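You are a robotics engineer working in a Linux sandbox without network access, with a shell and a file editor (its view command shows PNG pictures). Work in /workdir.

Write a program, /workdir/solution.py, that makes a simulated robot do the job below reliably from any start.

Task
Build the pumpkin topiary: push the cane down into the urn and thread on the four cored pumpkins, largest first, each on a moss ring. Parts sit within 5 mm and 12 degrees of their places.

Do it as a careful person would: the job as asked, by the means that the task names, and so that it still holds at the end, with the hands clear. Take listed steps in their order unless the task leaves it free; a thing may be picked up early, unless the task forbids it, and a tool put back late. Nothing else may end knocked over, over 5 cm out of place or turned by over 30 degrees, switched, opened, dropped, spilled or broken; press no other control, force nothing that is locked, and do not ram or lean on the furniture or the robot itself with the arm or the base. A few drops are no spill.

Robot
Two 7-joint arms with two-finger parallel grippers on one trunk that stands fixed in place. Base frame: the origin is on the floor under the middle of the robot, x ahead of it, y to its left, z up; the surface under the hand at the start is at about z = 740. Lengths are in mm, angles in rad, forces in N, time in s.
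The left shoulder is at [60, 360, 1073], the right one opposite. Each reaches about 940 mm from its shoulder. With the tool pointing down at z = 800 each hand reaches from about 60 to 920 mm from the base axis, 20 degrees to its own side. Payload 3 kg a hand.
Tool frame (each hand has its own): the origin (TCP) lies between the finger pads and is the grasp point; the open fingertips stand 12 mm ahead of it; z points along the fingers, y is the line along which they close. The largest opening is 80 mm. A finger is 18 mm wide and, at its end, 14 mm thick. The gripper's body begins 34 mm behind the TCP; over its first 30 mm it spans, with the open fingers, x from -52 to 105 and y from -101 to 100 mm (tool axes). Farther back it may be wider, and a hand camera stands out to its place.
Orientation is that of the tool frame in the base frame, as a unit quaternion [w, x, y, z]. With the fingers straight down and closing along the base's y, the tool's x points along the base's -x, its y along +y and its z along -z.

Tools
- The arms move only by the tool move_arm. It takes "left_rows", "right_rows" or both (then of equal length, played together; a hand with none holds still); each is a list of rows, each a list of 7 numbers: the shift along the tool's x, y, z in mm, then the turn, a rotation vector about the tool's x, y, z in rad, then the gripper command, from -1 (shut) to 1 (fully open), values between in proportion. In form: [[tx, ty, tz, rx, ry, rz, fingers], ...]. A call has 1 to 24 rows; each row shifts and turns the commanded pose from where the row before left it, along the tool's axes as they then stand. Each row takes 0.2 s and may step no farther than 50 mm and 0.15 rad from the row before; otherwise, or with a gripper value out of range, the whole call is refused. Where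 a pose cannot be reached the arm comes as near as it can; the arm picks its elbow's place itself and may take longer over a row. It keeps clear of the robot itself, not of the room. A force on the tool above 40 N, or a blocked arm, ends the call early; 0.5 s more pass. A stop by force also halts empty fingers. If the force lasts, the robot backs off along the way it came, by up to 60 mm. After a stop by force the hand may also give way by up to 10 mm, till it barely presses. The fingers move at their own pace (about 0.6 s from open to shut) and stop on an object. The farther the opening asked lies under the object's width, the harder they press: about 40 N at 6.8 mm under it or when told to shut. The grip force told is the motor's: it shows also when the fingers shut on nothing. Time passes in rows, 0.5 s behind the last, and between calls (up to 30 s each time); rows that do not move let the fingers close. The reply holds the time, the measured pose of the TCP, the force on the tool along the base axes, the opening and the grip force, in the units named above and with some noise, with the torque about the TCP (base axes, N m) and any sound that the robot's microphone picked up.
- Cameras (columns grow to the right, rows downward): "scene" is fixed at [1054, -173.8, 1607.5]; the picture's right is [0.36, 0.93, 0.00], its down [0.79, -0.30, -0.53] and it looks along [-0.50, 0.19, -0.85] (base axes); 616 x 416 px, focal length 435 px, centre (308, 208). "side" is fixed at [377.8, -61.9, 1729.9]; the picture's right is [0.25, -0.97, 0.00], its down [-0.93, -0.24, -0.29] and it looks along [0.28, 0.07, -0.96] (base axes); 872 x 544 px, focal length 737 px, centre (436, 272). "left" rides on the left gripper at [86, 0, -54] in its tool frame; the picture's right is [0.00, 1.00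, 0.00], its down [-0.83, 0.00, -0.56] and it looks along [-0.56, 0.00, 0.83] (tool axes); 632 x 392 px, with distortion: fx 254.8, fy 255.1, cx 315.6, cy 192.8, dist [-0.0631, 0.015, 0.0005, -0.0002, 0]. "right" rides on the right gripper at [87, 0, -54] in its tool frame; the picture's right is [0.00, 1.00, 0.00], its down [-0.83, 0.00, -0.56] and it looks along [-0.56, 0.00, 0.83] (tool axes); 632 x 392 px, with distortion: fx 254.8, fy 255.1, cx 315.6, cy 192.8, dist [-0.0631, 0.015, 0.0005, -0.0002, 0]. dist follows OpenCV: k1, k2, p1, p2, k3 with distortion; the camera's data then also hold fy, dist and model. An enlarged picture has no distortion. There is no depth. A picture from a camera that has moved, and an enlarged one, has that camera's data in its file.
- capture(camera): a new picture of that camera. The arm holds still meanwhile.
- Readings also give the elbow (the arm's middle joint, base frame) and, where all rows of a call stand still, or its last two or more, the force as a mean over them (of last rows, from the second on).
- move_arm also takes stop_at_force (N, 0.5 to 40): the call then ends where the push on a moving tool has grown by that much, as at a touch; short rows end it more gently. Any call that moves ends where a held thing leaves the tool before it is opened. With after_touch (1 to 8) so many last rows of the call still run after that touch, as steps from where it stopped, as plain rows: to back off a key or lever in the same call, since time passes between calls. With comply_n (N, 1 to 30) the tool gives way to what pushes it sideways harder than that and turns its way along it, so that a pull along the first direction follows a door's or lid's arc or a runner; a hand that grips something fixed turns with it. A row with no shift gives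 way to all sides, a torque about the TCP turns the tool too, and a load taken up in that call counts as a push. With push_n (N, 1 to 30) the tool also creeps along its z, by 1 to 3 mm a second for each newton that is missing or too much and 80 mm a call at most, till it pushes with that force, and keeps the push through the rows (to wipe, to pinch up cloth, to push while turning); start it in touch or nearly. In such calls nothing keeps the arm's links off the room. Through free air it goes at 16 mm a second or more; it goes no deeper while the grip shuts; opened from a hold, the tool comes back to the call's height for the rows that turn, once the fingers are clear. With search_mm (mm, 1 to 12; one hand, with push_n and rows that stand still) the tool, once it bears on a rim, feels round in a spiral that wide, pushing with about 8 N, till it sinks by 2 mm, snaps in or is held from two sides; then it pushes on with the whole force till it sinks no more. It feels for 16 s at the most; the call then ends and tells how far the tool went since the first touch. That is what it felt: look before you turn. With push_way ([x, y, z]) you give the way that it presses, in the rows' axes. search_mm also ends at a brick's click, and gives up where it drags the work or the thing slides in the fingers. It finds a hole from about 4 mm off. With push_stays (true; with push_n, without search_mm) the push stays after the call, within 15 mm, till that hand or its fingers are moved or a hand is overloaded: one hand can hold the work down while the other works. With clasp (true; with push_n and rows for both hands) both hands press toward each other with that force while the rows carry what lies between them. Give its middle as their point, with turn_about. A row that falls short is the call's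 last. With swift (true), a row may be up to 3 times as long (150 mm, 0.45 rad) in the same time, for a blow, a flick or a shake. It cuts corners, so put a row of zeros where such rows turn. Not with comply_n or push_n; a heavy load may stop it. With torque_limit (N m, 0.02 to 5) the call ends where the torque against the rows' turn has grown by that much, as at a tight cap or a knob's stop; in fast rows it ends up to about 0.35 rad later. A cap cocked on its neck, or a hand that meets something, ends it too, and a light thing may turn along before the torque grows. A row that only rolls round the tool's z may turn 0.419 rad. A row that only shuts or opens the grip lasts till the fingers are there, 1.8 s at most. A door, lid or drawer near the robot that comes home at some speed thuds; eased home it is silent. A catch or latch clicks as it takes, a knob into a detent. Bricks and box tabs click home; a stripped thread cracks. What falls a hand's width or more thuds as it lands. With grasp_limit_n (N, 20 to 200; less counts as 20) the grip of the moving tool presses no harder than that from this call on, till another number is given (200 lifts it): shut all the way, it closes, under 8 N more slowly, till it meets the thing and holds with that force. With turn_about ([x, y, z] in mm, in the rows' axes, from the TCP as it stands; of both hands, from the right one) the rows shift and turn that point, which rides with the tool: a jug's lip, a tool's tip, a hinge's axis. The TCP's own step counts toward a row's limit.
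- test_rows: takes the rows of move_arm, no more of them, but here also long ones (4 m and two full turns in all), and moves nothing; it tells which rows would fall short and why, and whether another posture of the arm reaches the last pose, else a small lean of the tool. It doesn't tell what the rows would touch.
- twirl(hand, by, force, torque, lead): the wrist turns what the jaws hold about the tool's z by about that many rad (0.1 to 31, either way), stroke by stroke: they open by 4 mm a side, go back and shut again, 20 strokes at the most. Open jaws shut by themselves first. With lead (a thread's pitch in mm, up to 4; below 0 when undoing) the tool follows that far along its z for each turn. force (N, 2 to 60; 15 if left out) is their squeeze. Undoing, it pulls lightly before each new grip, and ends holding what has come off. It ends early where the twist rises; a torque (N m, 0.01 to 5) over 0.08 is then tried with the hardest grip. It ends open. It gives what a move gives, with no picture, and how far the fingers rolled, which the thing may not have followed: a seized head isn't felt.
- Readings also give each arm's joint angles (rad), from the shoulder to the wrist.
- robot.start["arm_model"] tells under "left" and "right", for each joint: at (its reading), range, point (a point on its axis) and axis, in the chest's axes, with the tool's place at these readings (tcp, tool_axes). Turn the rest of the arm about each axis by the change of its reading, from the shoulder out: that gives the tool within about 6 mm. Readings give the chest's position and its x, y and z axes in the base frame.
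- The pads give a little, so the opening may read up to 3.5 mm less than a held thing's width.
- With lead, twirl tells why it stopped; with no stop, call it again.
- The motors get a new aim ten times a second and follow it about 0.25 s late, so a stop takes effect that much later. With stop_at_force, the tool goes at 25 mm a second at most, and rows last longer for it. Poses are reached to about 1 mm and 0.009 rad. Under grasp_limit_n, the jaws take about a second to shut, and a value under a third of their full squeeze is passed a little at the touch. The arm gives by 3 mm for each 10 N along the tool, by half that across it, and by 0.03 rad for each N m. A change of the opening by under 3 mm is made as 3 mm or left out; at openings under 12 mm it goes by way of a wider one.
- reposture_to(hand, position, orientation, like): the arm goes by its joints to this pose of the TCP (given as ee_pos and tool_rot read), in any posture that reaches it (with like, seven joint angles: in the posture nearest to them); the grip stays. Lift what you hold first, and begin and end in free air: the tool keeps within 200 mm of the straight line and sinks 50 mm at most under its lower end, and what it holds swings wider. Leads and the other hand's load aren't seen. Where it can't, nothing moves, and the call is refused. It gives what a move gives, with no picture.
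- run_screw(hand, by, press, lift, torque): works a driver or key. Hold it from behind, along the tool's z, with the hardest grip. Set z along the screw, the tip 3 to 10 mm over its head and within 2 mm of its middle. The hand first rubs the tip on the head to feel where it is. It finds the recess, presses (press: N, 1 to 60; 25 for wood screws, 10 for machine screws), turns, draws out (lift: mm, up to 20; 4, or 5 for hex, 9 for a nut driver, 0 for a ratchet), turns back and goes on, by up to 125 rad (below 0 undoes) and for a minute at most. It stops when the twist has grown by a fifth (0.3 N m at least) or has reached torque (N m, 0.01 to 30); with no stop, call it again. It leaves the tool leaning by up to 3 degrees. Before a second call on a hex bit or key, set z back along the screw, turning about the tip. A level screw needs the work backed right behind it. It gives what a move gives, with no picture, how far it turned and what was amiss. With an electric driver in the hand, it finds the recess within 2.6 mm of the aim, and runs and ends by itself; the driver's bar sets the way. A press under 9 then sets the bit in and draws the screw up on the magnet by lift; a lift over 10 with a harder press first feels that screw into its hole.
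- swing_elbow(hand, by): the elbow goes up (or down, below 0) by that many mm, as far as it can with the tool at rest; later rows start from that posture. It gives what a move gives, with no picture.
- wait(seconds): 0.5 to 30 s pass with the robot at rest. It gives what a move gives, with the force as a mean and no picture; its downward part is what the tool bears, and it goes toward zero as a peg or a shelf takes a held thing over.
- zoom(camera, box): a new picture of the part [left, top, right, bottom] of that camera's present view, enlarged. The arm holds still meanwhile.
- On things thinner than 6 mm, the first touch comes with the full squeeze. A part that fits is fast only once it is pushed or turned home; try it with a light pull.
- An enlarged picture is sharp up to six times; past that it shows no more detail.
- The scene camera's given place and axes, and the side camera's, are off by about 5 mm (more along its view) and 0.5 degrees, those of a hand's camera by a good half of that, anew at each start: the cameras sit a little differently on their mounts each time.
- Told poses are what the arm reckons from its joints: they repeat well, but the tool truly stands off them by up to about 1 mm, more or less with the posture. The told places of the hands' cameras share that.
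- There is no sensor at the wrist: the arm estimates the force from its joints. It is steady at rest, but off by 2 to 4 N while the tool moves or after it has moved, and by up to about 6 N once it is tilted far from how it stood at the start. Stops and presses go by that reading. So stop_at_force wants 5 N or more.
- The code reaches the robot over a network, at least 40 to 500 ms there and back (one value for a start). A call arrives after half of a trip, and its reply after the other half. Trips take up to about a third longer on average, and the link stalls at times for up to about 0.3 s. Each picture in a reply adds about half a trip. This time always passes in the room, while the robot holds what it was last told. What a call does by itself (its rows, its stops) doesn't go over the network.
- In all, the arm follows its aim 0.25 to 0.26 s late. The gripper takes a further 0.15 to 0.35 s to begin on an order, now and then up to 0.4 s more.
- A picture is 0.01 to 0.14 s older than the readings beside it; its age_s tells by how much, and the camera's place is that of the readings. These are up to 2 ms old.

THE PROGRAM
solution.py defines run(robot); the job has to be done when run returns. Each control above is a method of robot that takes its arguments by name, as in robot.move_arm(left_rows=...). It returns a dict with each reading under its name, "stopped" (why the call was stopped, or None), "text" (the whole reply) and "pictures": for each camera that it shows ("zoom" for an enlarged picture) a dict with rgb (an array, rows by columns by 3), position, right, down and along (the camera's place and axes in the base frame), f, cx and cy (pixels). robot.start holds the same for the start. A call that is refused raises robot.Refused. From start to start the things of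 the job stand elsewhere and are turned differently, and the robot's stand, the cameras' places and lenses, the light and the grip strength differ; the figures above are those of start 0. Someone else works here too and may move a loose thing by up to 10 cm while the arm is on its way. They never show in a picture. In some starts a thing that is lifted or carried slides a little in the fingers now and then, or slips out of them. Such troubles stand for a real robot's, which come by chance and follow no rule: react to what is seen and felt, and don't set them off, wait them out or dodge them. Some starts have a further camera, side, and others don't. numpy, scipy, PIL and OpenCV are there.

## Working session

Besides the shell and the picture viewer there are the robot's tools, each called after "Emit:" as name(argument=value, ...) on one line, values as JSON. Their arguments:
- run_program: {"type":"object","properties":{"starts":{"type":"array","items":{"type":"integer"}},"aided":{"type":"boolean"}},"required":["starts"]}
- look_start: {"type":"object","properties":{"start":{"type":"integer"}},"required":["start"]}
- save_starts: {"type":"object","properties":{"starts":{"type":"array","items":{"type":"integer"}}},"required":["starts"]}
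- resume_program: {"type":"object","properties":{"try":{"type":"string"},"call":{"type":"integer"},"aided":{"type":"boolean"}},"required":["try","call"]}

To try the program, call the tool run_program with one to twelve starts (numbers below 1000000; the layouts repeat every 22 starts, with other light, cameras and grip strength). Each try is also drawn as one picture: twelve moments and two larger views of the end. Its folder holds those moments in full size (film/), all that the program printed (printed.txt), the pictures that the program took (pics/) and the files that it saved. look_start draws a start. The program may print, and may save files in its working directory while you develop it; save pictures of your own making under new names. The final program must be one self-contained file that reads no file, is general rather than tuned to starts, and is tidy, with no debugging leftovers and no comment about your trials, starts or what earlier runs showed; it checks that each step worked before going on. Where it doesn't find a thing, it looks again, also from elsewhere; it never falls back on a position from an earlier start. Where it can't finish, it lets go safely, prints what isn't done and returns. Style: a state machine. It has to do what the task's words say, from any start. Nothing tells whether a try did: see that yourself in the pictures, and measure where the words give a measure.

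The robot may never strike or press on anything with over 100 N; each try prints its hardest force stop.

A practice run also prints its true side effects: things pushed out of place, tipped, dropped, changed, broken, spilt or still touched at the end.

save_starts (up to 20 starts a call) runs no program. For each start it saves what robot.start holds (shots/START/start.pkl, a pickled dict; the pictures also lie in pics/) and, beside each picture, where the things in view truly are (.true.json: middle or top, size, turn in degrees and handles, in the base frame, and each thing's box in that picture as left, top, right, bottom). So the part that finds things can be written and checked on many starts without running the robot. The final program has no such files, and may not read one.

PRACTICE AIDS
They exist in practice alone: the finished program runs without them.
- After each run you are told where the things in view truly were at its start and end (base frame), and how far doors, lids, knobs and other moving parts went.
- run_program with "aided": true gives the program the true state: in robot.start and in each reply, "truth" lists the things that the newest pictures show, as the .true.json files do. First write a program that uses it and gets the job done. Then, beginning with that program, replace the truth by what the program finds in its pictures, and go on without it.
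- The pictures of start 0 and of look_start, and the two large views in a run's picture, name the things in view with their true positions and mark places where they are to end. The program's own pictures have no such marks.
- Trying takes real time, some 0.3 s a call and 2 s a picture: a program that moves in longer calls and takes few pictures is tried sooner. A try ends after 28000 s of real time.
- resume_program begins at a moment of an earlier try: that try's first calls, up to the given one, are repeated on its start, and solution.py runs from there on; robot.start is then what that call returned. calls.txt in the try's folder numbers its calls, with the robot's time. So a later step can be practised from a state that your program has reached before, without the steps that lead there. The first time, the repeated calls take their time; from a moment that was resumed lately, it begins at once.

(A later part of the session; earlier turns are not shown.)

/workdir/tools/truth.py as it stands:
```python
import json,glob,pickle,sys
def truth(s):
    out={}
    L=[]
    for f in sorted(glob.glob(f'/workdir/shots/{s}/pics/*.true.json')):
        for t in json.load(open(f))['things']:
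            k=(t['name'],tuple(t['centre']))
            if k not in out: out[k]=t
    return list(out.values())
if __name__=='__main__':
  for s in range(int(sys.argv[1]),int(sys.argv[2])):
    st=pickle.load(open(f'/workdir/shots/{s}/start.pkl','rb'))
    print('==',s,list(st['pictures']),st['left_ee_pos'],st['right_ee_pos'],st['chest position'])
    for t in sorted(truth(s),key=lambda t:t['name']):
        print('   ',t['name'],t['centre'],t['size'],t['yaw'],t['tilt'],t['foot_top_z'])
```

```bash
cd /workdir; cat src/a_geom.py src/b_vision.py
```

```text
"""Builds the pumpkin topiary: cane into the urn, then four pumpkins, each on a moss ring.

Lengths are in mm and in the base frame. The program is a state machine (class Job) on top of
three layers: finding things in pictures, planning collision-free grasps, and moving the arms.
"""
from dataclasses import dataclass

import cv2
import numpy as np
from scipy import ndimage, optimize, spatial
from scipy.spatial.transform import Rotation

# ---------------------------------------------------------------------------------------------
# Sizes of the things
# ---------------------------------------------------------------------------------------------

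TABLE_Z = 740.0
BOARD_Z = 752.0
BOARD_HALF = np.array([135.0, 260.0])
URN_RADIUS = 48.0
URN_RIM_Z = 812.0
FOAM_Z = 808.0
HOLE_Z = 806.5
CANE_LENGTH = 223.0
CANE_RADIUS = 4.0
CANE_TOP_Z = 990.5
SEAT_Z = (815.0, 842.0, 868.5, 893.0, 918.0, 941.0, 963.0, 984.5)

# From the board's middle: the cane's rests, the wall on the right and the bench on the left.
REST_AHEAD, REST_LEFT, REST_Z = -100.0, 62.0, 768.0
WALL_LEFT = -605.0
BENCH_LEFT = 520.0

# ---------------------------------------------------------------------------------------------
# Geometry and cameras
# ---------------------------------------------------------------------------------------------

UP = np.array([0.0, 0.0, 1.0])


def unit(v):
    v = np.asarray(v, float)
    return v / np.maximum(np.linalg.norm(v, axis=-1, keepdims=True), 1e-12)


def norm(v):
    return float(np.linalg.norm(v))


def rotation(vector):
    return cv2.Rodrigues(np.asarray(vector, float))[0]


def rotation_vector(matrix):
    return Rotation.from_matrix(matrix).as_rotvec()


def about(axis, degrees):
    return rotation(np.eye(3)[axis] * np.radians(degrees))


def heading(v):
    return float(np.degrees(np.arctan2(v[1], v[0])))


def level(degrees):
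    """The horizontal unit vector with this heading."""
    return about(2, degrees)[:, 0]


def angle_between(a, b):
    return float(np.degrees(np.arccos(np.clip(unit(a) @ unit(b), -1, 1))))


def at_height(p, z):
    return np.array([p[0], p[1], z], float)


def crossing(origins, directions):
    """The point nearest to all these lines."""
    across = [np.eye(3) - np.outer(d, d) for d in unit(directions)]
    return np.linalg.lstsq(sum(across), sum(a @ o for a, o in zip(across, origins)), rcond=None)[0]


class View:
    """A picture with its camera. mount corrects the camera's told place (shift, then turn)."""

    def __init__(self, picture, mount=np.zeros(6)):
        told = np.array([picture['right'], picture['down'], picture['along']], float).T
        told = Rotation.from_matrix(told).as_matrix()
        self.picture = picture
        self.position = np.array(picture['position'], float) + told @ mount[:3]
        self.axes = told @ rotation(mount[3:])
        self.focal = np.array([picture['f'], picture.get('fy', picture['f'])], float)
        self.centre = np.array([picture['cx'], picture['cy']], float)
        self.dist = np.array(picture.get('dist', np.zeros(5)), float)
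        self.size = np.array(picture['rgb'].shape[1::-1])

    def pixels(self, points):
        local = (np.asarray(points, float) - self.position) @ self.axes
        flat = local[..., :2] / np.maximum(local[..., 2:], 1e-3)
        r2 = np.minimum((flat ** 2).sum(-1, keepdims=True), 4.0)
        return flat * (1 + r2 * (self.dist[0] + r2 * self.dist[1])) * self.focal + self.centre

    def sees(self, points, margin=0):
        uv = self.pixels(points)
        return ((uv >= margin) & (uv <= self.size - 1 - margin)).all(-1)

    def sample(self, points):
        """The colours seen at a two-dimensional array of points."""
        uv = np.clip(self.pixels(points), -10, self.size + 10).astype(np.float32)
        return cv2.remap(self.picture['rgb'].astype(np.float32), uv[..., 0], uv[..., 1],
                         cv2.INTER_LINEAR, borderMode=cv2.BORDER_REPLICATE)

    def onto(self, point, z):
        """Where the line of sight through this point meets the height z."""
        way = point - self.position
        return self.position + way * (z - self.position[2]) / way[2]


class Grid:
    """A rectangle of evenly spaced points in space, on which pictures are resampled."""

    def __init__(self, centre, half, step, axes=np.eye(3)[:2]):
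        self.centre, self.step, self.axes = np.array(centre, float), step, np.array(axes, float)
        self.middle = np.round(np.broadcast_to(half, 2) / step).astype(int)
        self.shape = tuple(2 * self.middle + 1)
        self.points = self.point(np.moveaxis(np.indices(self.shape), 0, -1))

    @classmethod
    def facing(cls, view, centre, half, step):
        """A grid square to the line of sight, so that balls look round on it."""
        sight = unit(centre - view.position)
        right = unit(np.cross(view.axes[:, 1], sight))
        return cls(centre, half, step, [np.cross(sight, right), right])

    def point(self, index):
        return self.centre + ((np.asarray(index) - self.middle) * self.step) @ self.axes

    def index(self, points):
        return (np.asarray(points) - self.centre) @ self.axes.T / self.step + self.middle

    def read(self, image, points, order=1):
        index = np.moveaxis(self.index(points), -1, 0)
        return ndimage.map_coordinates(image, index.reshape(2, -1), order=order,
                                       mode='nearest').reshape(index.shape[1:])


# ---------------------------------------------------------------------------------------------
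# The urn's hole, and the hand cameras' mounts from it
# ---------------------------------------------------------------------------------------------

def blur(image, sigma):
    return cv2.GaussianBlur(image.astype(np.float32), (0, 0), sigma)


def find_hole(view, guess):
    """The middle of the dark hole in the foam near guess, or None."""
    grid = Grid(at_height(guess, HOLE_Z), 26, 0.25)
    green = blur(view.sample(grid.points)[..., 1], 1.0)
    foam = np.median(green)
    labels, count = ndimage.label(green < 0.5 * (foam + green.min()))
    for label in np.argsort(-np.bincount(labels.ravel())[1:])[:3] + 1:
        inside = np.argwhere(labels == label)
        spread = np.sqrt(np.linalg.eigvalsh(np.cov(inside.T))) * 4 * grid.step if len(inside) > 9 else [0]
        centre = grid.point(inside.mean(0))
        if 7 < min(spread) and max(spread) < 11.5 and green.min() < 0.6 * foam and view.sees(centre, 8):
            return centre
    return None


def fit_mount(sightings):
    """The mount correction and the hole's place from (uncorrected view, hole seen) pairs.

    Also returns the largest miss of a line of sight, in mm.
    """
    def misses(x):
        out = []
        for view, seen in sightings:
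            moved = View(view.picture, x[:6])
            ray = unit(moved.axes @ view.axes.T @ (seen - view.position))
            out.append(np.cross(x[6:] - moved.position, ray))
        return np.array(out)

    def residuals(x):
        return np.r_[misses(x).ravel() / 0.3, x[:3] / [2, 2, 4], x[3:6] / 0.0035, (x[8] - HOLE_Z) / 0.7]

    first = np.r_[np.zeros(6), np.median([seen for _, seen in sightings], axis=0)]
    x = optimize.least_squares(residuals, first, x_scale=[1] * 3 + [0.003] * 3 + [1] * 3).x
    return x[:6], x[6:], np.linalg.norm(misses(x), axis=1).max()
```

```bash
cd /workdir; cat src/c_parts.py
```

```text
# ---------------------------------------------------------------------------------------------
# Rings and pumpkins in close-up pictures
# ---------------------------------------------------------------------------------------------

@dataclass(frozen=True)
class Kind:
    name: str
    colour: str
    radius: float
    half: float              # half the body's height
    top: float = 0.0         # from the middle up to the bore's mouth, or to the stem
    bottom: float = 0.0      # from the middle down to the bore's mouth

    def extent(self, along):
        """How far the body reaches from its middle in a direction with this cosine to its axis."""
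        along = np.minimum(np.abs(along), 1.0)
        return ((self.radius * np.sqrt(1 - along ** 2)) ** 1.55 + (self.half * along) ** 1.55) ** (1 / 1.55)


RING = Kind('moss ring', 'green', 23.0, 7.5)
LARGE = Kind('large pumpkin', 'orange', 29.0, 19.5, 12.6, 18.0)
MEDIUM = Kind('medium pumpkin', 'white', 26.0, 17.5, 11.0, 16.2)
SMALL = Kind('small pumpkin', 'orange', 22.5, 15.5, 9.2, 14.2)
STEMMED = Kind('stemmed pumpkin', 'white', 19.6, 14.0, 12.5, 13.0)
STACK = (RING, LARGE, RING, MEDIUM, RING, SMALL, RING, STEMMED)


def log_colours(rgb, sigma):
    """Brightness, redness (red over green) and yellowness (green over blue), as logarithms."""
    red, green, blue = np.moveaxis(np.log(blur(rgb, sigma) + 4.0), -1, 0)
    return (red + green + blue) / 3, red - green, green - blue


def ramp(x, low, high):
    return np.clip((x - low) / (high - low), 0, 1)


def disc(radius):
    return cv2.getStructuringElement(cv2.MORPH_ELLIPSE, (2 * round(radius) + 1,) * 2)


def colour_share(colour, redness, yellowness):
    """How surely each pixel has the colour of the moss or of the orange pumpkins."""
    if colour == 'green':
        return ramp(yellowness, 0.52, 0.82) * ramp(redness, 0.25, 0.1)
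    return ramp(yellowness, 0.5, 0.85) * ramp(redness, 0.22, 0.4)


def groove_share(grid, bright, redness, yellowness):
    """Thin dark lines on a pale ground: what tells a white pumpkin from the board."""
    vivid = colour_share('green', redness, yellowness) + colour_share('orange', redness, yellowness) > 0.5
    vivid = cv2.morphologyEx(vivid.astype(np.uint8), cv2.MORPH_OPEN, disc(2 / grid.step))
    lines = cv2.morphologyEx(bright, cv2.MORPH_BLACKHAT, disc(2 / grid.step))
    pale = (cv2.dilate(vivid, disc(3 / grid.step)) == 0) & (bright + lines > np.median(bright) - 0.5)
    return ramp(lines, 0.06, 0.16) * pale


def closed_path(gain):
    """The smooth closed path with the most gain through a table of angles by radii."""
    count, radii = gain.shape
    jumps = np.arange(-3, 4)
    reach = np.clip(np.arange(radii)[:, None] + jumps, 0, radii - 1)
    total, came = np.zeros(radii), []
    for i in range(2 * count):
        options = total[reach] - 0.035 * jumps ** 2
        came.append(reach[np.arange(radii), options.argmax(1)])
        total = options.max(1) + gain[i % count]
    path = [total.argmax()]
    for step in came[:0:-1]:
        path.append(step[path[-1]])
    return np.roll(path[::-1][count // 2:count // 2 + count], count // 2)


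def biggest_spot(mask, opening):
    """The pixels of the largest blob that a disc of this radius fits into."""
    labels, count = ndimage.label(cv2.morphologyEx(mask.astype(np.uint8), cv2.MORPH_OPEN, disc(opening)))
    return np.argwhere(labels == np.bincount(labels.ravel())[1:].argmax() + 1) if count else np.zeros((0, 2))


@dataclass
class Outline:
    """A part as one picture shows it."""
    view: View
    middle: np.ndarray       # a point on the line of sight through the outline's middle
    normals: np.ndarray      # of planes through the camera that touch the outline
    hole: np.ndarray = None  # a point on the line of sight to the bore's mouth
    stem: np.ndarray = None  # the same for the stem


def trace_outline(view, guess, colour):
    """The outline of the part of this colour nearest to guess, or None."""
    grid = Grid.facing(view, guess, 56, 0.4)
    bright, redness, yellowness = log_colours(view.sample(grid.points), 1.0)
    white = colour == 'white'
    body = groove_share(grid, bright, redness, yellowness) if white else colour_share(colour, redness, yellowness)
    shade = (bright - blur(bright, 5)) / 0.2 if white else body
    off = np.linalg.norm(grid.points - guess, axis=-1)
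    weight = blur(body * view.sees(grid.points, 1), 13 / grid.step) * np.exp(-(off / 60) ** 2)
    middle = np.array(np.unravel_index(weight.argmax(), grid.shape), float)

    slope = np.gradient(blur(shade, 0.7))
    angles = np.linspace(0, 2 * np.pi, 96, endpoint=False)
    ways = np.stack([np.cos(angles), np.sin(angles)], -1)
    radii = np.arange(12 if white else 6, 37, grid.step)
    for _ in range(3):
        index = middle + ways[:, None] * radii[:, None] / grid.step
        outward = sum(ndimage.map_coordinates(s, np.moveaxis(index, -1, 0), order=1) * w[:, None]
                      for s, w in zip(slope, ways.T))
        edge = np.tanh((np.abs(outward) if white else -outward) / 0.15)
        path = np.arange(len(ways)), closed_path(edge * np.sqrt(radii / 20))
        line = index[path]
        middle = (line.max(0) + line.min(0)) / 2
    inside = cv2.fillPoly(np.zeros(grid.shape, np.uint8), [line[:, ::-1].round().astype(np.int32)], 1)
    inside = cv2.erode(inside, disc(1.5 / grid.step)) > 0
    if ((edge[path] > 0.3).mean() < 0.8 or not view.sees(grid.point(line), 1).all()
            or body[inside].mean() < (0.04 if white else 0.6)):
        return None

    ways = ways[::3]
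    touching = grid.point(line[(line @ ways.T).argmax(0)])
    normals = unit(np.cross(ways[:, ::-1] * [-1, 1] @ grid.axes, touching - view.position))
    normals *= np.sign((normals * (ways @ grid.axes)).sum(1))[:, None]
    outline = Outline(view, grid.point(middle), normals)
    outline.line = grid.point(line)
    outline.q = (round(float((edge[path] > 0.3).mean()), 2), round(float(body[inside].mean()), 2))
    if colour != 'green':
        red = bright + (2 * redness + yellowness) / 3
        dark = np.median(red[inside]) - red
        spot = biggest_spot(inside & (dark > 0.65), 2 / grid.step)
        if 35 < len(spot) * grid.step ** 2 < 130 and dark[tuple(spot.T)].mean() > 0.95:
            outline.hole = grid.point(spot.mean(0))
        outline.dbg = (round(len(spot) * grid.step ** 2), round(float(dark[tuple(spot.T)].mean()), 2) if len(spot) else 0)
    if white and outline.hole is None:
        spot = biggest_spot(inside & (yellowness > np.median(yellowness[inside]) + 0.17), 1.6 / grid.step)
        outline.dbg += (round(len(spot) * grid.step ** 2),)
        if 45 < len(spot) * grid.step ** 2 < 300:
            outline.stem = grid.point(spot.mean(0))
    return outline


@dataclass(eq=False)
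class Part:
    kind: Kind
    centre: np.ndarray
    axis: np.ndarray         # from its bottom to its top
    flat: bool = False       # it lies level on the board or on the table

    @property
    def ready(self):
        return self.flat and self.axis[2] > 0

    @property
    def top(self):
        return self.centre[2] + self.kind.extent(self.axis[2]) + (10 if self.kind is STEMMED else 2)


def shape_misses(outlines, kind, centre, axis):
    """By how much a part in this pose misses what the pictures show, in units of their noise."""
    misses = []
    for outline in outlines:
        eye = outline.view.position
        misses.append((outline.normals @ (eye - centre) - kind.extent(outline.normals @ axis)) / 1.5)
        shows_top = axis @ (eye - centre) > 0
        if outline.hole is not None:
            mouth = centre + axis * (kind.top if shows_top and kind is not STEMMED else -kind.bottom)
            misses.append(np.cross(mouth - eye, unit(outline.hole - eye)) / 0.6)
        if outline.stem is not None:
            misses.append(np.cross(centre + axis * kind.top - eye, unit(outline.stem - eye)) / 1.2)
    return np.concatenate(misses)


def solve(misses, first):
    """The parameters with the least robust sum of squared misses, and that sum."""
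    fit = optimize.least_squares(misses, first, loss='soft_l1', max_nfev=25, xtol=1e-4, ftol=1e-4)
    return fit.x, 2 * fit.cost


def fit_part(outlines, colour, board):
    """The part that these outlines from different places show, or None."""
    middle = crossing([o.view.position for o in outlines], [o.middle - o.view.position for o in outlines])
    leans = [UP] + [unit(UP + level(way)) for way in range(0, 360, 90)]
    fits = []
    for kind in dict.fromkeys(k for k in STACK if k.colour == colour):
        for side in (1,) if kind is RING else (1, -1):
            doubt = 0.0 if side > 0 else 3.0
            for lean in leans:
                def pose(x):
                    return x[:3], side * unit(np.r_[x[3:] / 20, 1.0])
                x, cost = solve(lambda x: shape_misses(outlines, kind, *pose(x)), np.r_[middle, 20 * lean[:2] / lean[2]])
                fits.append((cost + doubt + 8.0, Part(kind, *pose(x))))
            inset = board.inset(middle)
            if inset > 2 or inset < -0.7 * kind.radius:
                z = (BOARD_Z if inset > 0 else TABLE_Z) + kind.half
                x, cost = solve(lambda x: np.r_[shape_misses(outlines, kind, x, side * UP), (x[2] - z) / 0.6], middle)
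                fits.append((cost + doubt, Part(kind, at_height(x, z), side * UP, True)))
    cost, part = min(fits, key=lambda fit: fit[0])
    part.dbg = sorted((round(c, 1), p.kind.name[:2], p.flat, round(float(p.axis[2]), 2)) for c, p in fits)
    return part if cost < 22 * len(outlines) and TABLE_Z < part.centre[2] < CANE_TOP_Z else None
```

```bash
cd /workdir; cat src/d_survey.py src/e_cane.py
```

```text
# ---------------------------------------------------------------------------------------------
# The whole table in wide pictures
# ---------------------------------------------------------------------------------------------

@dataclass
class Board:
    centre: np.ndarray
    yaw: float

    def place(self, ahead, left):
        """The point on the board that lies this far from its middle."""
        return self.centre + np.multiply.outer(ahead, level(self.yaw)) + np.multiply.outer(left, level(self.yaw + 90))

    def local(self, points):
        return ((points - self.centre) @ about(2, self.yaw))[..., :2]

    def inset(self, points):
        """How far inside the board's edge the points lie; below zero outside."""
        over = np.abs(self.local(points)) - BOARD_HALF
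        return -np.linalg.norm(np.maximum(over, 0), axis=-1) - np.minimum(over.max(-1), 0)

    def near(self, points):
        """Whether the points lie over the part of the table round the board."""
        ahead, left = np.moveaxis(self.local(points), -1, 0)
        return (ahead > -200) & (ahead < 350) & (left > -600) & (left < 440)


def table_grid(z, step):
    return Grid([760, 50, z], [320, 640], step)


def table_map(views, grid, measure):
    """The highest value of measure(brightness, redness, yellowness) that any view gives on the grid."""
    best = np.zeros(grid.shape, np.float32)
    for view in views:
        seen = view.sees(grid.points, 2)
        if seen.any():
            window = ndimage.find_objects(seen.astype(int))[0]
            colours = log_colours(view.sample(grid.points[window]), 0.7)
            best[window] = np.maximum(best[window], measure(*colours) * seen[window])
    return best


def peaks(grid, image, least, apart):
    """The points where the image peaks above least, highest first."""
    top = (image == ndimage.maximum_filter(image, round(2 * apart / grid.step))) & (image > least)
    found = []
    for point in grid.point(np.argwhere(top)[np.argsort(-image[top])]):
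        if all(norm(point - other) > apart for other in found):
            found.append(point)
    return found


def find_board(views):
    """The board, as the rectangle that is redder than the table all along its edge; or None."""
    grid = table_grid(BOARD_Z, 2.0)
    maps = [(log_colours(view.sample(grid.points), 1.0)[1], view.sees(grid.points, 2)) for view in views]
    run = np.linspace(-0.95, 0.95, 30)
    rim = np.concatenate([np.stack(pair, -1) for s in (-1, 1) for pair in ((run, s + 0 * run), (s + 0 * run, run))])
    out = np.where(np.abs(rim) == 1, rim, 0)

    def contrast(x, gap):
        board, total, count = Board(at_height(x, BOARD_Z), x[2]), 0.0, 0
        inner, outer = (board.place(*(rim * BOARD_HALF + side * gap * out).T) for side in (-1, 1))
        for redness, seen in maps:
            both = grid.read(seen, inner, 0) & grid.read(seen, outer, 0)
            total += (np.clip(grid.read(redness, inner) - grid.read(redness, outer), -0.1, 0.15) * both).sum()
            count += both.sum()
        return total / max(count, len(rim))

    trials = [(x, y, 0) for x in range(640, 821, 20) for y in range(-160, 261, 20)]
    x = max(trials, key=lambda x: contrast(x, 22))
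    for gap in (20, 8, 3):
        x = optimize.minimize(lambda x: -contrast(x, gap), x, method='Nelder-Mead', options=dict(
            initial_simplex=x + np.r_[np.zeros((1, 3)), np.diag([gap, gap, gap / 5])], xatol=0.2, fatol=1e-3)).x
    return Board(at_height(x, BOARD_Z), x[2]) if contrast(x, 6) > 0.06 else None


def find_urns(views, board):
    """Places that look like the urn's round, dark green foam, the likeliest first."""
    grid = table_grid(FOAM_Z, 2.0)
    foam = table_map(views, grid, lambda bright, redness, yellowness:
                     ramp(redness, -0.12, -0.25) * ramp(yellowness, 0.0, 0.15) * ramp(yellowness, 0.8, 0.6))
    share = cv2.filter2D(foam, -1, disc(40 / grid.step) / disc(40 / grid.step).sum())
    return peaks(grid, share * (board.inset(grid.points) > -150), 0.25, 60)


def pale_texture(bright, redness, yellowness):
    """High where edges run in all directions on a pale ground, unlike the board's grain."""
    vivid = (np.abs(redness - 0.08) > 0.27) | (np.abs(yellowness - 0.17) > 0.27) | (bright < np.median(bright) - 0.6)
    pale = cv2.dilate(cv2.morphologyEx(vivid.astype(np.uint8), cv2.MORPH_OPEN, disc(3)), disc(4)) == 0
    down, across = np.gradient(bright)
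    scale = pale / np.maximum(np.hypot(down, across), 0.08)
    a, b, c = (blur(product * scale ** 2, 11) for product in (down * down, down * across, across * across))
    return np.sqrt(np.maximum((a + c) / 2 - np.hypot((a - c) / 2, b), 0))


def sighted_part(view, guess, colour):
    """The part near guess as far as one picture tells it, taken to lie level; or None."""
    outline = trace_outline(view, guess, colour)
    if outline is None:
        return None
    centre = view.onto(outline.middle, BOARD_Z + (6 if colour == 'green' else 15))
    reach = outline.normals @ (view.position - centre)
    radius = (reach + np.roll(reach, len(reach) // 2)).max() / 2
    kind = min((k for k in STACK if k.colour == colour), key=lambda k: abs(k.radius + 0.7 - radius))
    part = Part(kind, centre, UP)
    part.dbg = (round(radius - kind.radius, 1), outline.hole is not None or outline.stem is not None) + outline.q
    return part if abs(kind.radius + 0.7 - radius) < 3.5 else None


def find_parts(views, board):
    """The rings and pumpkins that these pictures show on the table, the surest first."""
    grid = table_grid(BOARD_Z + 14, 1.0)
    on_table = board.near(grid.points)
    parts = []
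    for colour in ('green', 'orange', 'white'):
        if colour == 'white':
            spots = peaks(grid, table_map(views, grid, pale_texture) * on_table, 0.12, 25)[:14]
        else:
            share = table_map(views, grid, lambda bright, *hues: blur(colour_share(colour, *hues), 10))
            spots = peaks(grid, share * on_table, 0.35, 25)[:10]
        for spot in spots:
            steepest = sorted((v for v in views if v.sees(spot, 30)), key=lambda v: norm(v.position - spot))
            sighted = (sighted_part(view, spot, colour) for view in steepest[:4])
            part = next((p for p in sighted if p), None)
            if part and all(norm(part.centre - other.centre) > 25 for other in parts):
                parts.append(part)
    return parts


def cloth_heights(views, board, parts, grid):
    """How high the orange and blue cloth beside the board may reach, on this grid."""
    cloth = table_map(views, grid, lambda bright, redness, yellowness: (redness > 0.38) | (yellowness < -0.15)) > 0
    cloth &= board.near(grid.points) & (board.inset(grid.points) < 0) & (board.local(grid.points)[..., 0] > -150)
    for part in parts:
        cloth &= np.linalg.norm((grid.points - part.centre)[..., :2], axis=-1) > part.kind.radius + 12
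    cloth = cv2.morphologyEx(ndimage.binary_fill_holes(cloth).astype(np.uint8), cv2.MORPH_OPEN, disc(14 / grid.step))
    return TABLE_Z + cloth * np.minimum(28 + 0.7 * grid.step * ndimage.distance_transform_edt(cloth), 85)


# ---------------------------------------------------------------------------------------------
# The cane
# ---------------------------------------------------------------------------------------------

def olive_share(redness, yellowness):
    """How surely each pixel has the cane's colour."""
    return (ramp(yellowness, 0.28, 0.4) * ramp(yellowness, 0.95, 0.75)
            * ramp(redness, 0.17, 0.07) * ramp(redness, -0.32, -0.2))


def find_lying_cane(views, board):
    """The two ends of the longest thin olive line on the table, roughly; or None."""
    grid = table_grid(BOARD_Z + 10, 1.0)

    def measure(bright, redness, yellowness):
        olive = olive_share(blur(redness, 1), blur(yellowness, 1)).astype(np.float32)
        return cv2.morphologyEx(olive, cv2.MORPH_TOPHAT, disc(9))

    lines = []
    for view in views:
        thin = (table_map([view], grid, measure) > 0.4) & board.near(grid.points)
        thin = cv2.erode(thin.astype(np.uint8), disc(1))
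        found = cv2.HoughLinesP(thin, 1, np.pi / 360, 80, minLineLength=110, maxLineGap=14)
        lines += [] if found is None else [(view, grid.point(line.reshape(2, 2)[:, ::-1])) for line in found]
    lines.sort(key=lambda line: abs(norm(line[1][0] - line[1][1]) - CANE_LENGTH))
    for view, ends in lines[:12]:
        traced = trace_cane(view, *ends, slack=8)
        if traced is not None and abs(norm(traced[0] - traced[1]) - CANE_LENGTH) < 35:
            return traced
    return None


def trace_cane(view, a, b, slack):
    """Points on the lines of sight to the ends of the cane that runs within slack of a and b.

    Where something hides an end, the point is the last of the cane that shows. None if no cane is there.
    """
    middle, along, reach = (a + b) / 2, unit(b - a), norm(b - a) / 2
    grid = Grid(middle, [reach + slack + 30, slack + 12], 0.4, [along, unit(np.cross(along, middle - view.position))])
    seen = view.sees(grid.points, 1)
    bright, redness, yellowness = log_colours(view.sample(grid.points), 1.2)
    edge = np.sqrt(sum(np.gradient(image, axis=1) ** 2 for image in (0.5 * bright, redness, yellowness)))
    edge = ndimage.maximum_filter1d(np.tanh(ndimage.uniform_filter1d(edge, 5, axis=0) / 0.04), 3, axis=1)
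    radius = round(CANE_RADIUS / grid.step)
    olive = ndimage.uniform_filter1d(olive_share(redness, yellowness), 2 * radius - 1, axis=1)
    bar = np.minimum(np.roll(edge, radius, 1), np.roll(edge, -radius, 1)) * olive * seen

    rows = np.arange(grid.shape[0])
    share = (rows - grid.middle[0]) * grid.step / reach
    core = rows[np.abs(share) < 1][::5]

    def columns(offsets, rows):
        return grid.middle[1] + (offsets[..., :1] * (1 - share[rows]) + offsets[..., 1:] * (1 + share[rows])) / 2 / grid.step

    offsets = np.zeros(2)
    for span, step in ((slack, 1.0), (1.0, 0.2)):
        steps = np.arange(-span, span + step / 2, step)
        trials = offsets + np.stack(np.meshgrid(steps, steps), -1).reshape(-1, 2)
        at = columns(trials, core)
        scores = ndimage.map_coordinates(blur(bar, 1.5), [np.broadcast_to(core, at.shape), at], order=1).mean(1)
        offsets = trials[scores.argmax()]

    def along_line(image, width):
        return ndimage.map_coordinates(ndimage.uniform_filter1d(image, width, axis=1), [rows, columns(offsets, rows)], order=1)

    sure = along_line(bar, 1) > 0.3
    if sure.sum() * grid.step < 0.6 * reach:
        return None
    hues = np.stack([along_line(redness, radius), along_line(yellowness, radius)], -1)
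    like = ramp(np.linalg.norm(hues - np.median(hues[sure], axis=0), axis=1), 0.22, 0.1) * along_line(1.0 * seen, 1)
    total = np.r_[0, np.cumsum(like * (0.7 + 0.3 * ndimage.maximum_filter1d(sure, 25)) - 0.45)]
    last = (total - np.minimum.accumulate(total)).argmax()
    first = total[:last + 1].argmin()
    ends = []
    for row, inward in ((first, along), (last - 1, -along)):
        end = grid.point([row, columns(offsets, [row])[0]])
        slant = np.radians(angle_between(along, end - view.position))
        ends.append(end + inward * (CANE_RADIUS - 0.6) * min(abs(1 / np.tan(slant)), 3))
    return np.array(ends)
```

```bash
cd /workdir; cat src/f_arm.py
```

```text
# ---------------------------------------------------------------------------------------------
# The arms
# ---------------------------------------------------------------------------------------------

CAMERA_AT = np.array([86.0, 0.0, -54.0])
CAMERA_AXES = np.array([[0.0, 1.0, 0.0], [-0.8275, 0.0, -0.5615], [-0.5615, 0.0, 0.8275]]).T
FULL_OPENING = 80.0
TIP_VIEW = np.array([12.0, 0.0, 95.0])  # in the tool's frame: in the camera's sight, past any held part


class Trouble(Exception):
    """A step did not go as planned."""


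@dataclass(frozen=True)
class Pose:
    p: np.ndarray
    R: np.ndarray

    @classmethod
    def bringing(cls, local, point, R):
        """The pose with orientation R that brings the tool's point local to this point."""
        return cls(point - R @ local, R)

    def at(self, local):
        return self.p + np.asarray(local, float) @ self.R.T

    def local(self, points):
        return (points - self.p) @ self.R

    def moved(self, shift):
        return Pose(self.p + shift, self.R)

    def back(self, distance):
        return self.moved(-distance * self.R[:, 2])

    def towards(self, goal, step=40.0):
        """Evenly spaced poses from here to the goal, without this one."""
        turn = rotation_vector(self.R.T @ goal.R)
        count = max(1, int(np.ceil(max(norm(goal.p - self.p) / step, norm(turn) / 0.12))))
        return [Pose(self.p + (goal.p - self.p) * t, self.R @ rotation(turn * t)) for t in np.arange(1, count + 1) / count]


def pointing(yaw, lean=0.0):
    """The tool pointing down, then tipped by lean toward the heading yaw; its camera looks that way."""
    return about(2, yaw) @ np.diag([-1.0, 1.0, -1.0]) @ about(1, -lean)


def tilting(axis):
    """The shortest turn that takes the vertical to this axis."""
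    return rotation(unit(np.cross(UP, axis)) * np.radians(angle_between(UP, axis)))


class Kinematics:
    SPARE = np.array([0.1, 0.1, 0.1, 0.1, 0.1, 0.12, 0.15])
    STRAIGHTEST = 0.75

    def __init__(self, model, chest):
        self.zero = np.array(model['at'], float)
        self.points = np.array(model['point'], float) + chest
        self.axes = unit(model['axis'])
        self.tool = Pose(np.array(model['tcp'], float) + chest, np.array(model['tool_axes'], float).T)
        self.low, self.high = np.array(model['range'], float).T + [self.SPARE, -self.SPARE]
        self.low[3] = self.STRAIGHTEST
        self.shoulder = self.points[0]

    def forward(self, q):
        """The tool's pose, and a point on each joint's axis, and the axes."""
        R, shift, points, axes = np.eye(3), np.zeros(3), [], []
        for point, axis, angle in zip(self.points, self.axes, q - self.zero):
            points.append(R @ point + shift)
            axes.append(R @ axis)
            R = R @ rotation(axis * angle)
            shift = points[-1] - R @ point
        return Pose(R @ self.tool.p + shift, R @ self.tool.R), np.array(points), np.array(axes)

    def inverse(self, pose, q):
        """The joint angles nearest to q for this pose, or None."""
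        for _ in range(30):
            tool, points, axes = self.forward(q)
            error = np.r_[(pose.p - tool.p) / 300, cv2.Rodrigues(pose.R @ tool.R.T)[0].ravel()]
            if norm(error) < 3e-3:
                return q
            jacobian = np.vstack([np.cross(axes, tool.p - points).T / 300, axes.T])
            change = jacobian.T @ np.linalg.solve(jacobian @ jacobian.T + 2e-3 * np.eye(6), error)
            q = q + change * min(1.0, 0.35 / np.abs(change).max())
        return None

    def allowed(self, q, slack=0.0):
        return q is not None and bool(((q >= self.low - slack) & (q <= self.high + slack)).all())

    def posture(self, pose):
        """The natural joint angles for this pose, or None if it is out of reach."""
        wrist = pose.at([0, 0, -207]) - self.shoulder
        if norm(wrist) > 815:
            return None
        q = np.array([np.radians(heading(wrist)), 0.45, 0.0, 1.6, 0.0, 1.1, 0.0])
        turn = self.forward(q)[0].R.T @ pose.R
        q[6] = np.arctan2(turn[1, 0] - turn[0, 1], turn[0, 0] + turn[1, 1])
        q = self.inverse(pose, q)
        if q is not None:
            middle = (self.low[6] + self.high[6]) / 2
            q[6] = middle + (q[6] - middle + np.pi) % (2 * np.pi) - np.pi
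        return q if self.allowed(q) else None

    def link_balls(self, q):
        """Balls [x, y, z, radius] that cover the arm from the elbow to the wrist."""
        elbow, wrist = self.forward(q)[1][3:5]
        return np.c_[elbow + np.linspace(0, 1, 8)[:, None] * (wrist - elbow), np.linspace(72, 62, 8)]


def box_balls(low, high, radius, spacing):
    """Balls [x, y, z, radius] that line a box from inside."""
    lines = [np.linspace(a + radius, b - radius, 2 + int((b - a - 2 * radius) / spacing)) for a, b in zip(low, high)]
    points = np.stack(np.meshgrid(*lines, indexing='ij'), -1)
    shell = np.ones(points.shape[:3], bool)
    shell[1:-1, 1:-1, 1:-1] = False
    return np.c_[points[shell], np.full(shell.sum(), radius)]


HAND_BALLS = np.vstack([
    box_balls([-24, -101, -62], [24, 101, -34], 8, 19),
    [[0, y, -70, 33] for y in range(-70, 71, 20)],
    box_balls([-53, -26, -84], [-24, 26, -34], 6, 20),
    box_balls([72, -18, -88], [116, 18, -44], 9, 18),
    [[45, 0, -100, 14], [65, 0, -88, 14]],
    [[0, 0, z, radius] for z, radius in ((-120, 46), (-150, 48), (-180, 56), (-215, 60), (-250, 56))]])


def hand_balls(opening):
    """Balls in the tool's frame that cover the hand with its fingers open this far."""
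    fingers = [[x, side * (opening / 2 + y), z, 2.0] for side in (-1, 1) for x in (-7, 7)
               for z, thick in ((10, 14), (2, 15), (-8, 18), (-18, 22), (-28, 26)) for y in (2, thick / 2, thick - 2)]
    return np.vstack([fingers, HAND_BALLS])


def placed(pose, balls):
    return np.c_[pose.at(balls[:, :3]), balls[:, 3]]


@dataclass
class Load:
    """What a hand holds, in the tool's frame. For the cane, kind is None and the axis points to its top."""
    kind: Kind
    centre: np.ndarray
    axis: np.ndarray

    def balls(self):
        if self.kind is None:
            return np.c_[self.centre + np.linspace(-0.5, 0.5, 15)[:, None] * CANE_LENGTH * self.axis, np.full(15, CANE_RADIUS)]
        across = np.array([level(way) for way in range(0, 360, 45)]) @ tilting(self.axis).T
        return np.c_[self.centre + across * (self.kind.radius - self.kind.half), np.full(8, self.kind.half + 1)]


class Arm:
    """One arm with its hand and camera."""

    def __init__(self, robot, side, readings):
        self.robot, self.side, self.readings = robot, side, readings
        self.outward = 1 if side == 'left' else -1
        self.kinematics = Kinematics(robot.start['arm_model'][side], np.array(robot.start['chest position'], float))
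        self.lens = robot.start['pictures'][side]
        self.mount = np.zeros(6)
        self.opening = FULL_OPENING
        self.load = None

    @property
    def pose(self):
        w, x, y, z = self.readings[self.side + '_tool_rot']
        return Pose(np.array(self.readings[self.side + '_ee_pos'], float), Rotation.from_quat([x, y, z, w]).as_matrix())

    @property
    def joints(self):
        return np.array(self.readings[self.side + '_joint angles'], float)

    @property
    def width(self):
        return self.readings[self.side + '_grip_width']

    def bearing(self, point):
        """The heading from the shoulder to this point."""
        return heading(point - self.kinematics.shoulder)

    def balls(self):
        """The hand as it is now, with what it holds, in the tool's frame."""
        hand = hand_balls(self.width)
        return hand if self.load is None else np.vstack([hand, self.load.balls()])

    def send(self, rows, **options):
        """Plays the rows; returns why they were stopped, or None."""
        for first in range(0, len(rows), 24):
            reply = self.robot.move_arm(**{self.side + '_rows': [
                [float(v) for v in row] + [self.opening / 40 - 1] for row in rows[first:first + 24]]}, **options)
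            self.readings.update(reply)
            if reply['stopped']:
                return reply['stopped']
        return None

    def follow(self, poses, **options):
        """Moves through these poses; returns why it was stopped, or None."""
        rows, here = [], self.pose
        for goal in poses:
            for pose in here.towards(goal, 45.0):
                rows.append(np.r_[here.local(pose.p), rotation_vector(here.R.T @ pose.R)])
                here = pose
        stopped = self.send(rows, **options)
        if self.load and self.width < (4.0 if self.load.kind is None else 1.2 * self.load.kind.half):
            self.load = None
            raise Trouble(f'the {self.side} hand lost what it held')
        return stopped

    def glide(self, poses):
        """Moves through free air."""
        stopped = self.follow(poses)
        if stopped:
            raise Trouble(f'the {self.side} arm was stopped: {stopped}')

    def feel(self, goal, force=9.0, step=5.0):
        """Moves slowly straight to the goal; tells whether it touched something on the way."""
        return bool(self.follow(self.pose.towards(goal, step), stop_at_force=force))

    def settle(self, goal):
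        """Moves the short way to the goal and takes up what is left over."""
        self.glide(self.pose.towards(goal, 20.0))
        for _ in range(2):
            if norm(self.pose.p - goal.p) > 0.6 or norm(rotation_vector(self.pose.R.T @ goal.R)) > 0.006:
                self.glide([goal])

    def fingers(self, opening):
        self.opening = min(opening, FULL_OPENING)
        self.send([np.zeros(6)])

    def camera(self, pose=None):
        """The hand's camera with the tool at this pose, for telling what it would see."""
        pose = pose or self.pose
        right, down, along = (pose.R @ CAMERA_AXES).T
        return View(dict(self.lens, position=pose.at(CAMERA_AT), right=right, down=down, along=along), self.mount)

    def picture(self):
        return View(self.robot.capture(camera=self.side)['pictures'][self.side], self.mount)

    def zoom(self, low, high):
        """An enlarged picture of the part of the view between these corners, in pixels."""
        size = self.camera().size
        box = np.r_[np.clip(low, 0, size - 30), np.clip(high, 30, size)]
        return View(self.robot.zoom(camera=self.side, box=[int(v) for v in box])['pictures']['zoom'], self.mount)

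    def close_up(self, points, around):
        """An enlarged picture of these points and what lies this far round them."""
        camera = self.camera()
        corners = np.array([[-1, -1, 0], [1, -1, 0], [-1, 1, 0], [1, 1, 0]]) @ camera.axes.T * around
        uv = camera.pixels(np.reshape(points, (-1, 1, 3)) + corners).reshape(-1, 2)
        return self.zoom(uv.min(0), uv.max(0))
```

```bash
cd /workdir; cat src/g_plan.py; cat tools/plantest.py; cat tools/lib.py tools/data.py
```

```text
# ---------------------------------------------------------------------------------------------
# What stands where, and ways round it
# ---------------------------------------------------------------------------------------------

class Scene:
    """What is known of the things on the table, and the room they take."""

    def __init__(self):
        self.grid = table_grid(BOARD_Z, 2.0)
        self.ground = np.full(self.grid.shape, URN_RIM_Z + 20)
        self.board = None
        self.hole = None          # the middle of the urn's hole
        self.lying = None         # the cane's ends while it lies loose
        self.standing = False     # the cane stands in the urn
        self.stacked = 0          # how many parts are on the cane
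        self.parts = []           # the loose parts

    def set_ground(self, heights):
        """Takes these heights beside the board, and adds the board with the cane's two rests."""
        ahead, left = np.moveaxis(self.board.local(self.grid.points), -1, 0)
        self.ground = np.where(self.board.inset(self.grid.points) > -2, BOARD_Z, heights)
        self.ground[(np.abs(ahead - REST_AHEAD) < 19) & (np.abs(np.abs(left) - REST_LEFT) < 9)] = REST_Z + 2

    def seat(self, index):
        """Where the middle of this part of the stack belongs."""
        return at_height(self.hole, SEAT_Z[index])

    def posts(self, skip=()):
        """The things as upright cylinders [x, y, radius, top, room to leave round it]."""
        posts = [[*part.centre[:2], part.kind.radius + 1, part.top, 2] for part in self.parts if part not in skip]
        if self.hole is not None:
            posts.append([*self.hole[:2], URN_RADIUS, URN_RIM_Z, 5])
        if self.lying is not None and 'cane' not in skip:
            posts += [[x, y, 8, z + CANE_RADIUS, 2] for x, y, z in np.linspace(*self.lying, 16)]
        if self.standing and 'stack' not in skip:
            posts.append([*self.hole[:2], 12, CANE_TOP_Z, 8])
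            posts += [[*self.hole[:2], kind.radius + 4, z + kind.half + 10, 8] for kind, z in zip(STACK[:self.stacked], SEAT_Z)]
        return np.array(posts).reshape(-1, 5)

    def room(self, balls, skip=()):
        """The room to spare round these balls; below zero they come too near something."""
        centres, radii = balls[:, :3], balls[:, 3]
        room = (centres[:, 2] - radii - self.grid.read(self.ground, centres, 0)).min() - 1.5
        posts = self.posts(skip)
        if len(posts):
            aside = spatial.distance.cdist(centres[:, :2], posts[:, :2]) - posts[:, 2]
            above = centres[:, 2:] - posts[:, 3]
            gap = np.hypot(np.maximum(aside, 0), np.maximum(above, 0)) + np.minimum(np.maximum(aside, above), 0)
            room = min(room, (gap - radii[:, None] - posts[:, 4]).min())
        if self.board is not None:
            left = centres[:, 1] - self.board.centre[1]
            bench = np.hypot(np.maximum(BENCH_LEFT - left, 0), np.maximum(self.board.centre[0] - 40 - centres[:, 0], 0))
            room = min(room, (left - WALL_LEFT - radii).min(), (bench - radii).min())
        return room

    def in_sight(self, eye, target, skip=()):
        """Whether nothing tall stands between the eye and the target."""
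        line = target + np.linspace(0.15, 0.9, 16)[:, None] * (eye - target)
        return self.room(np.c_[line, np.full(16, 8.0)], skip) > 0


@dataclass
class Grasp:
    arm: Arm
    pose: Pose
    opening: float
    load: Load

    @property
    def approach(self):
        return self.pose.back(70)


class Planner:
    """Finds reachable poses and paths that keep the arms clear of the things and of each other."""

    def __init__(self, scene, arms):
        self.scene, self.arms = scene, arms

    def other(self, arm):
        return self.arms[1 - self.arms.index(arm)]

    def nearest_first(self, point):
        return sorted(self.arms, key=lambda arm: norm(point - arm.kinematics.shoulder))

    def room(self, arm, poses, balls, skip=()):
        """The least room to spare at these poses; far below zero if one is out of reach."""
        room = np.inf
        for pose in poses:
            room = min(room, self.scene.room(placed(pose, balls), skip))
            if room < 0:
                return room
        for pose in poses:
            q = arm.kinematics.posture(pose)
            if q is None:
                return -np.inf
            room = min(room, self.scene.room(arm.kinematics.link_balls(q), skip))
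        return room

    def route(self, arm, goal):
        """Poses that take the arm to the goal, over whatever is in the way; or None."""
        kinematics, start, other = arm.kinematics, arm.pose, self.other(arm)
        balls, last = arm.balls(), kinematics.posture(goal)
        obstacle = np.vstack([placed(other.pose, other.balls()), other.kinematics.link_balls(other.joints)])
        if last is None:
            return None

        def room(pose, q):
            body = np.vstack([placed(pose, balls), kinematics.link_balls(q)])
            apart = spatial.distance.cdist(body[:, :3], obstacle[:, :3]) - body[:, 3:] - obstacle[:, 3]
            return min(self.scene.room(body), apart.min() - 15)

        def raised(pose, z):
            inward = -level(arm.bearing(pose.p))
            options = (Pose(at_height(pose.p, z) + inward * pull, pose.R) for pull in range(0, 161, 20))
            return pose if z <= pose.p[2] else next((p for p in options if kinematics.posture(p) is not None), pose)

        def clear(path):
            q = arm.joints
            for pose in path:
                q = kinematics.inverse(pose, q)
                wanted = min([12] + [spare - 1 + 0.15 * norm(pose.p - end.p) for end, spare in ends])
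                if not kinematics.allowed(q, 0.07) or room(pose, q) < wanted:
                    return False
            return True

        ends = [(start, room(start, arm.joints)), (goal, room(goal, last))]
        if ends[1][1] < 0:
            return None
        step = 30.0 if arm.load else 40.0
        for z in (0, 900, 980, 1060, 1130):
            a, b = raised(start, z), raised(goal, z)
            count = int(max(norm(b.p - a.p) / step, np.abs(last - arm.joints).max() / 0.11)) + 1
            across = [Pose(a.p + (b.p - a.p) * t, kinematics.forward(arm.joints + (last - arm.joints) * t)[0].R)
                      for t in np.arange(1, count) / count] + [b]
            up = [] if a is start else start.towards(a, step) + [a]
            down = [] if b is goal else [b] + b.towards(goal, step)
            if clear(up + across + down):
                return up + across + down
        return None

    def best(self, options, enough=6):
        """Of (cost, maker) pairs, what the cheapest maker gives; less room counts as cost.

        A maker gives (room, thing). Only the cheapest few that have room are compared.
        """
        found = []
        for cost, make in sorted(options, key=lambda option: option[0]):
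            room, thing = make()
            if room >= 0:
                found.append((cost + max(0.0, 6 - room) / 4, thing))
                if len(found) == enough:
                    break
        return min(found, key=lambda pair: pair[0])[1] if found else None

    def fit_grasp(self, arm, R, point, width, axis, kind, depths, skip):
        """The deepest grasp with orientation R at this point, and its room beside the fingers."""
        for depth in depths:
            for opening in (width + 16, width + 9):
                pose = Pose.bringing(np.array([0, 0, depth]), point, R)
                balls = hand_balls(min(opening, FULL_OPENING))
                room = self.room(arm, [pose, pose.back(25), pose.back(70)], balls, skip)
                if room >= 0:
                    spare = self.scene.room(placed(pose.moved(6 * UP), balls), skip) - (width + 16 - opening) / 2
                    return max(spare, 0), Grasp(arm, pose, opening, Load(kind, pose.local(point), axis @ R))
                if room == -np.inf:
                    return room, None
        return room, None

    def part_grasp(self, part, useful, leans=(0, 12, 24, -15, 36, -30, -45)):
        """The best grasp of a ring or pumpkin among those for which useful(arm, lean) holds."""
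        top = part.axis if part.axis[2] >= 0 else -part.axis
        options = []
        for arm in self.arms:
            far = norm(part.centre - arm.kinematics.shoulder) / 300
            for lean in leans:
                for turn in range(-180, 180, 15):
                    R = tilting(top) @ pointing(arm.bearing(part.centre) + turn, lean)
                    slant = angle_between(R[:, 2], -UP)

                    def make(arm=arm, lean=lean, R=R):
                        if not useful(arm, lean):
                            return -np.inf, None
                        return self.fit_grasp(arm, R, part.centre, 2 * part.kind.radius, part.axis, part.kind,
                                              (2.0, 4.5, 7.0, 8.5), [part])
                    if slant < 52:
                        options.append((far + abs(turn) / 100 + abs(lean) / 30 + slant / 40, make))
        return self.best(options)

    def threading(self, arm, lean):
        """An orientation in which this arm can thread a part that it holds at this lean, or None."""
        top = at_height(self.scene.hole, CANE_TOP_Z)
        for turn in (0, 20, -20, 45, -45, 90, -90):
            R = pointing(arm.bearing(top) + turn, lean)
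            poses = [Pose.bringing(TIP_VIEW, top, R), Pose(top + 45 * UP, R), Pose(top - 30 * UP, R)]
            poses.append(poses[1].moved(12 * level(arm.bearing(top))))
            if self.room(arm, poses, hand_balls(FULL_OPENING), ['stack']) > 0:
                return R
        return None

    def setting_down(self, arm, load, near):
        """The pose that sets the load down level at a free spot from which it is easy to thread."""
        scene, builder = self.scene, self.nearest_first(self.scene.hole)[0]
        posts, balls = scene.posts(), hand_balls(2 * load.kind.radius + 14)
        top = load.axis if load.axis[2] <= 0 else -load.axis
        lean = np.degrees(np.arctan2(-top[0], -top[2]))
        options = []
        for ahead in range(-95, 96, 19):
            for left in range(-210, 211, 21):
                spot = scene.board.place(ahead, left) + load.kind.half * UP
                free = (np.linalg.norm(posts[:, :2] - spot[:2], axis=1) - posts[:, 2]).min() - load.kind.radius
                free = min(free, np.hypot(ahead - REST_AHEAD, abs(left) - REST_LEFT) - 20 - load.kind.radius)
                stretch = norm((spot - builder.kinematics.shoulder)[:2])
                cost = (norm(spot - near) / 300 + max(0, 35 - free) / 12 + max(0, stretch - 720) / 25
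                        + max(0, 135 - norm((spot - scene.hole)[:2])) / 20 + max(0, 60 - scene.board.inset(spot)) / 30)
                for turn in (0, 45, -45, 90, -90, 180) if free > 10 else ():
                    pose = Pose.bringing(load.centre, spot, pointing(arm.bearing(spot) + turn, lean))
                    options.append((cost + abs(turn) / 100,
                                    lambda pose=pose: (self.room(arm, [pose.moved(3 * UP), pose.moved(60 * UP)], balls), pose)))
        return self.best(options, enough=1)

    def cane_grasp(self, ends):
        """The best grasp of the lying cane, a little above its middle, by an arm that can insert it."""
        options = []
        for rank, arm in enumerate(self.nearest_first(self.scene.hole)):
            for top in (unit(ends[1] - ends[0]), unit(ends[0] - ends[1])):
                for roll in (0, 12, -12, 22, -22, 32, -32):
                    for shift in (18, 0, 36):
                        down = rotation(top * np.radians(roll)) @ unit(top[2] * top - UP)

                        def make(arm=arm, top=top, shift=shift, R=np.c_[top, np.cross(down, top), down]):
                            room, grasp = self.fit_grasp(arm, R, ends.mean(0) + shift * top, 2 * CANE_RADIUS, top, None,
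                                                         (1.0, 4.0, 7.0, 10.0), ['cane'])
                            if grasp is None:
                                return room, None
                            grasp.load.centre[0] -= shift
                            return room if self.inserting(arm, grasp.load) is not None else -np.inf, grasp
                        options.append((2 * rank + abs(roll) / 25 + abs(shift - 18) / 30, make))
        return self.best(options)

    def inserting(self, arm, load):
        """An orientation in which this arm can hold the cane upright over the urn and in it, or None."""
        foot = load.centre - load.axis * CANE_LENGTH / 2
        lean = -np.degrees(np.arctan2(load.axis[0], -load.axis[2]))
        for inward in (70, 55, 85, 40, 100):
            R = pointing(180 - arm.outward * inward, lean)
            poses = [Pose.bringing(foot, at_height(self.scene.hole, z), R) for z in (CANE_TOP_Z - CANE_LENGTH, URN_RIM_Z + 30)]
            if self.room(arm, poses + [poses[0].back(60)], hand_balls(40), ['cane']) > 0:
                return R
        return None


exec(open('/workdir/tools/lib.py').read())
from truth import truth
import time,functools,types
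np.set_printoptions(precision=0,suppress=True,linewidth=200)
K=dict(mo=RING,la=LARGE,sm=SMALL,me=MEDIUM,st=STEMMED)
for s in range(22):
    T=truth(s if s!=16 else 38); st=pickle.load(open(f'/workdir/shots/{s}/start.pkl','rb')); robot=types.SimpleNamespace(start=st)
    arms=[Arm(robot,h,dict(st)) for h in('left','right')]; S=Scene(); P=Planner(S,arms)
    b=[t for t in T if 'board' in t['name']][0]; S.board=B=Board(at_height(b['centre'],BOARD_Z),b['yaw']+90)
    L=B.local(S.grid.points); dd=100-np.hypot(L[...,0]-255,L[...,1]*.9)
    S.set_ground(np.where(dd>0,TABLE_Z+np.minimum(28+.7*dd,85),np.where((abs(L[...,0]-50)<115)&(abs(L[...,1]+405)<95),782,TABLE_Z)))
    S.hole=at_height([t for t in T if 'urn' in t['name']][0]['centre'],HOLE_Z)
    c=np.array([t for t in T if 'cane' in t['name']][0]['centre']); S.lying=np.array([c-level(B.yaw+90)*111.5,c+level(B.yaw+90)*111.5])
    for t in T:
        if t['name'][:2] in K:
            c=np.array(t['centre'],float); l=B.local(c); o=np.abs(l)-BOARD_HALF; i=o.argmax(); d=np.zeros(3); d[i]=np.sign(l[i]); d=about(2,B.yaw)@d
            a=np.radians(t['tilt']); k=K[t['name'][:2]]; ax=UP*np.cos(a)+d*np.sin(a)
            S.parts.append(Part(k,c-(5*ax if k is STEMMED else 0),ax,t['tilt'] in(0,180)))
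    t0=time.time(); g=P.cane_grasp(S.lying)
    if g is None: print(s,'NO CANE',end=' ')
    else:
        R=P.inserting(g.arm,g.load); q=g.arm.kinematics.posture(Pose.bringing(g.load.centre,at_height(S.hole,879),R))
        print(s,'cane',g.arm.side[0],g.load.centre,round(angle_between(g.pose.R[:,2],-UP)),round(heading(R[:,2])),'elb',g.arm.kinematics.forward(q)[1][3],round(B.centre[1]-620),end=' | ')
    S.lying=None; S.standing=True
    th=functools.cache(lambda arm,lean:P.threading(arm,lean) is not None)
    for i,k in enumerate(STACK):
        S.stacked=i; p=[p for p in S.parts if p.kind is k][0]
        g=P.part_grasp(p,th) if p.ready or k is RING else None; tag='D'
        if g is None:
            g=P.part_grasp(p,lambda a,l:True); tag='R'
            if g is not None:
                S.parts.remove(p); sd=P.setting_down(g.arm,g.load,p.centre)
                if sd is None: tag='R-NOSPOT'; S.parts.append(p)
                else:
                    p=Part(k,sd.at(g.load.centre),UP,True); S.parts.append(p)
                    if P.part_grasp(p,th) is None: tag='R-NOTHREAD'
        S.parts.remove(p)
        if g is None: print(k.name[:2],'NONE',p.centre,end=' ')
        else: print(f'{k.name[:2]}:{tag}{g.arm.side[0]}{np.degrees(np.arctan2(-g.load.axis[0],abs(g.load.axis[2]))):.0f}/{g.load.centre[2]:.0f}',end=' ')
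    print(round(time.time()-t0,1))
import glob,sys,pickle
sys.path.insert(0,'/workdir/tools')
for _f in sorted(glob.glob('/workdir/src/[a-z]_*.py')): exec(compile(open(_f).read(),_f,'exec'))
from data import runs,sheet
import pickle,glob,numpy as np,cv2
def runs():
    for f in sorted(glob.glob('/workdir/runs/01[123]_*/data.pkl')):
        yield f.split('/')[-2].split('start')[1],pickle.load(open(f,'rb'))
def proj(p,P):
    d=np.atleast_2d(P)-p['position']; c=np.stack([d@p['right'],d@p['down'],d@p['along']],-1)
    K=np.array([[p['f'],0,p['cx']],[0,p.get('fy',p['f']),p['cy']],[0,0,1]])
    return cv2.projectPoints(c,np.zeros(3),np.zeros(3),K,np.array(p.get('dist',[0]*5),float))[0].reshape(-1,2)
def sheet(ims,cols,path):
    ims=list(ims)
    while len(ims)%cols: ims.append(np.zeros_like(ims[0]))
    cv2.imwrite(path,np.vstack([np.hstack(ims[i:i+cols]) for i in range(0,len(ims),cols)])[:,:,::-1])
```

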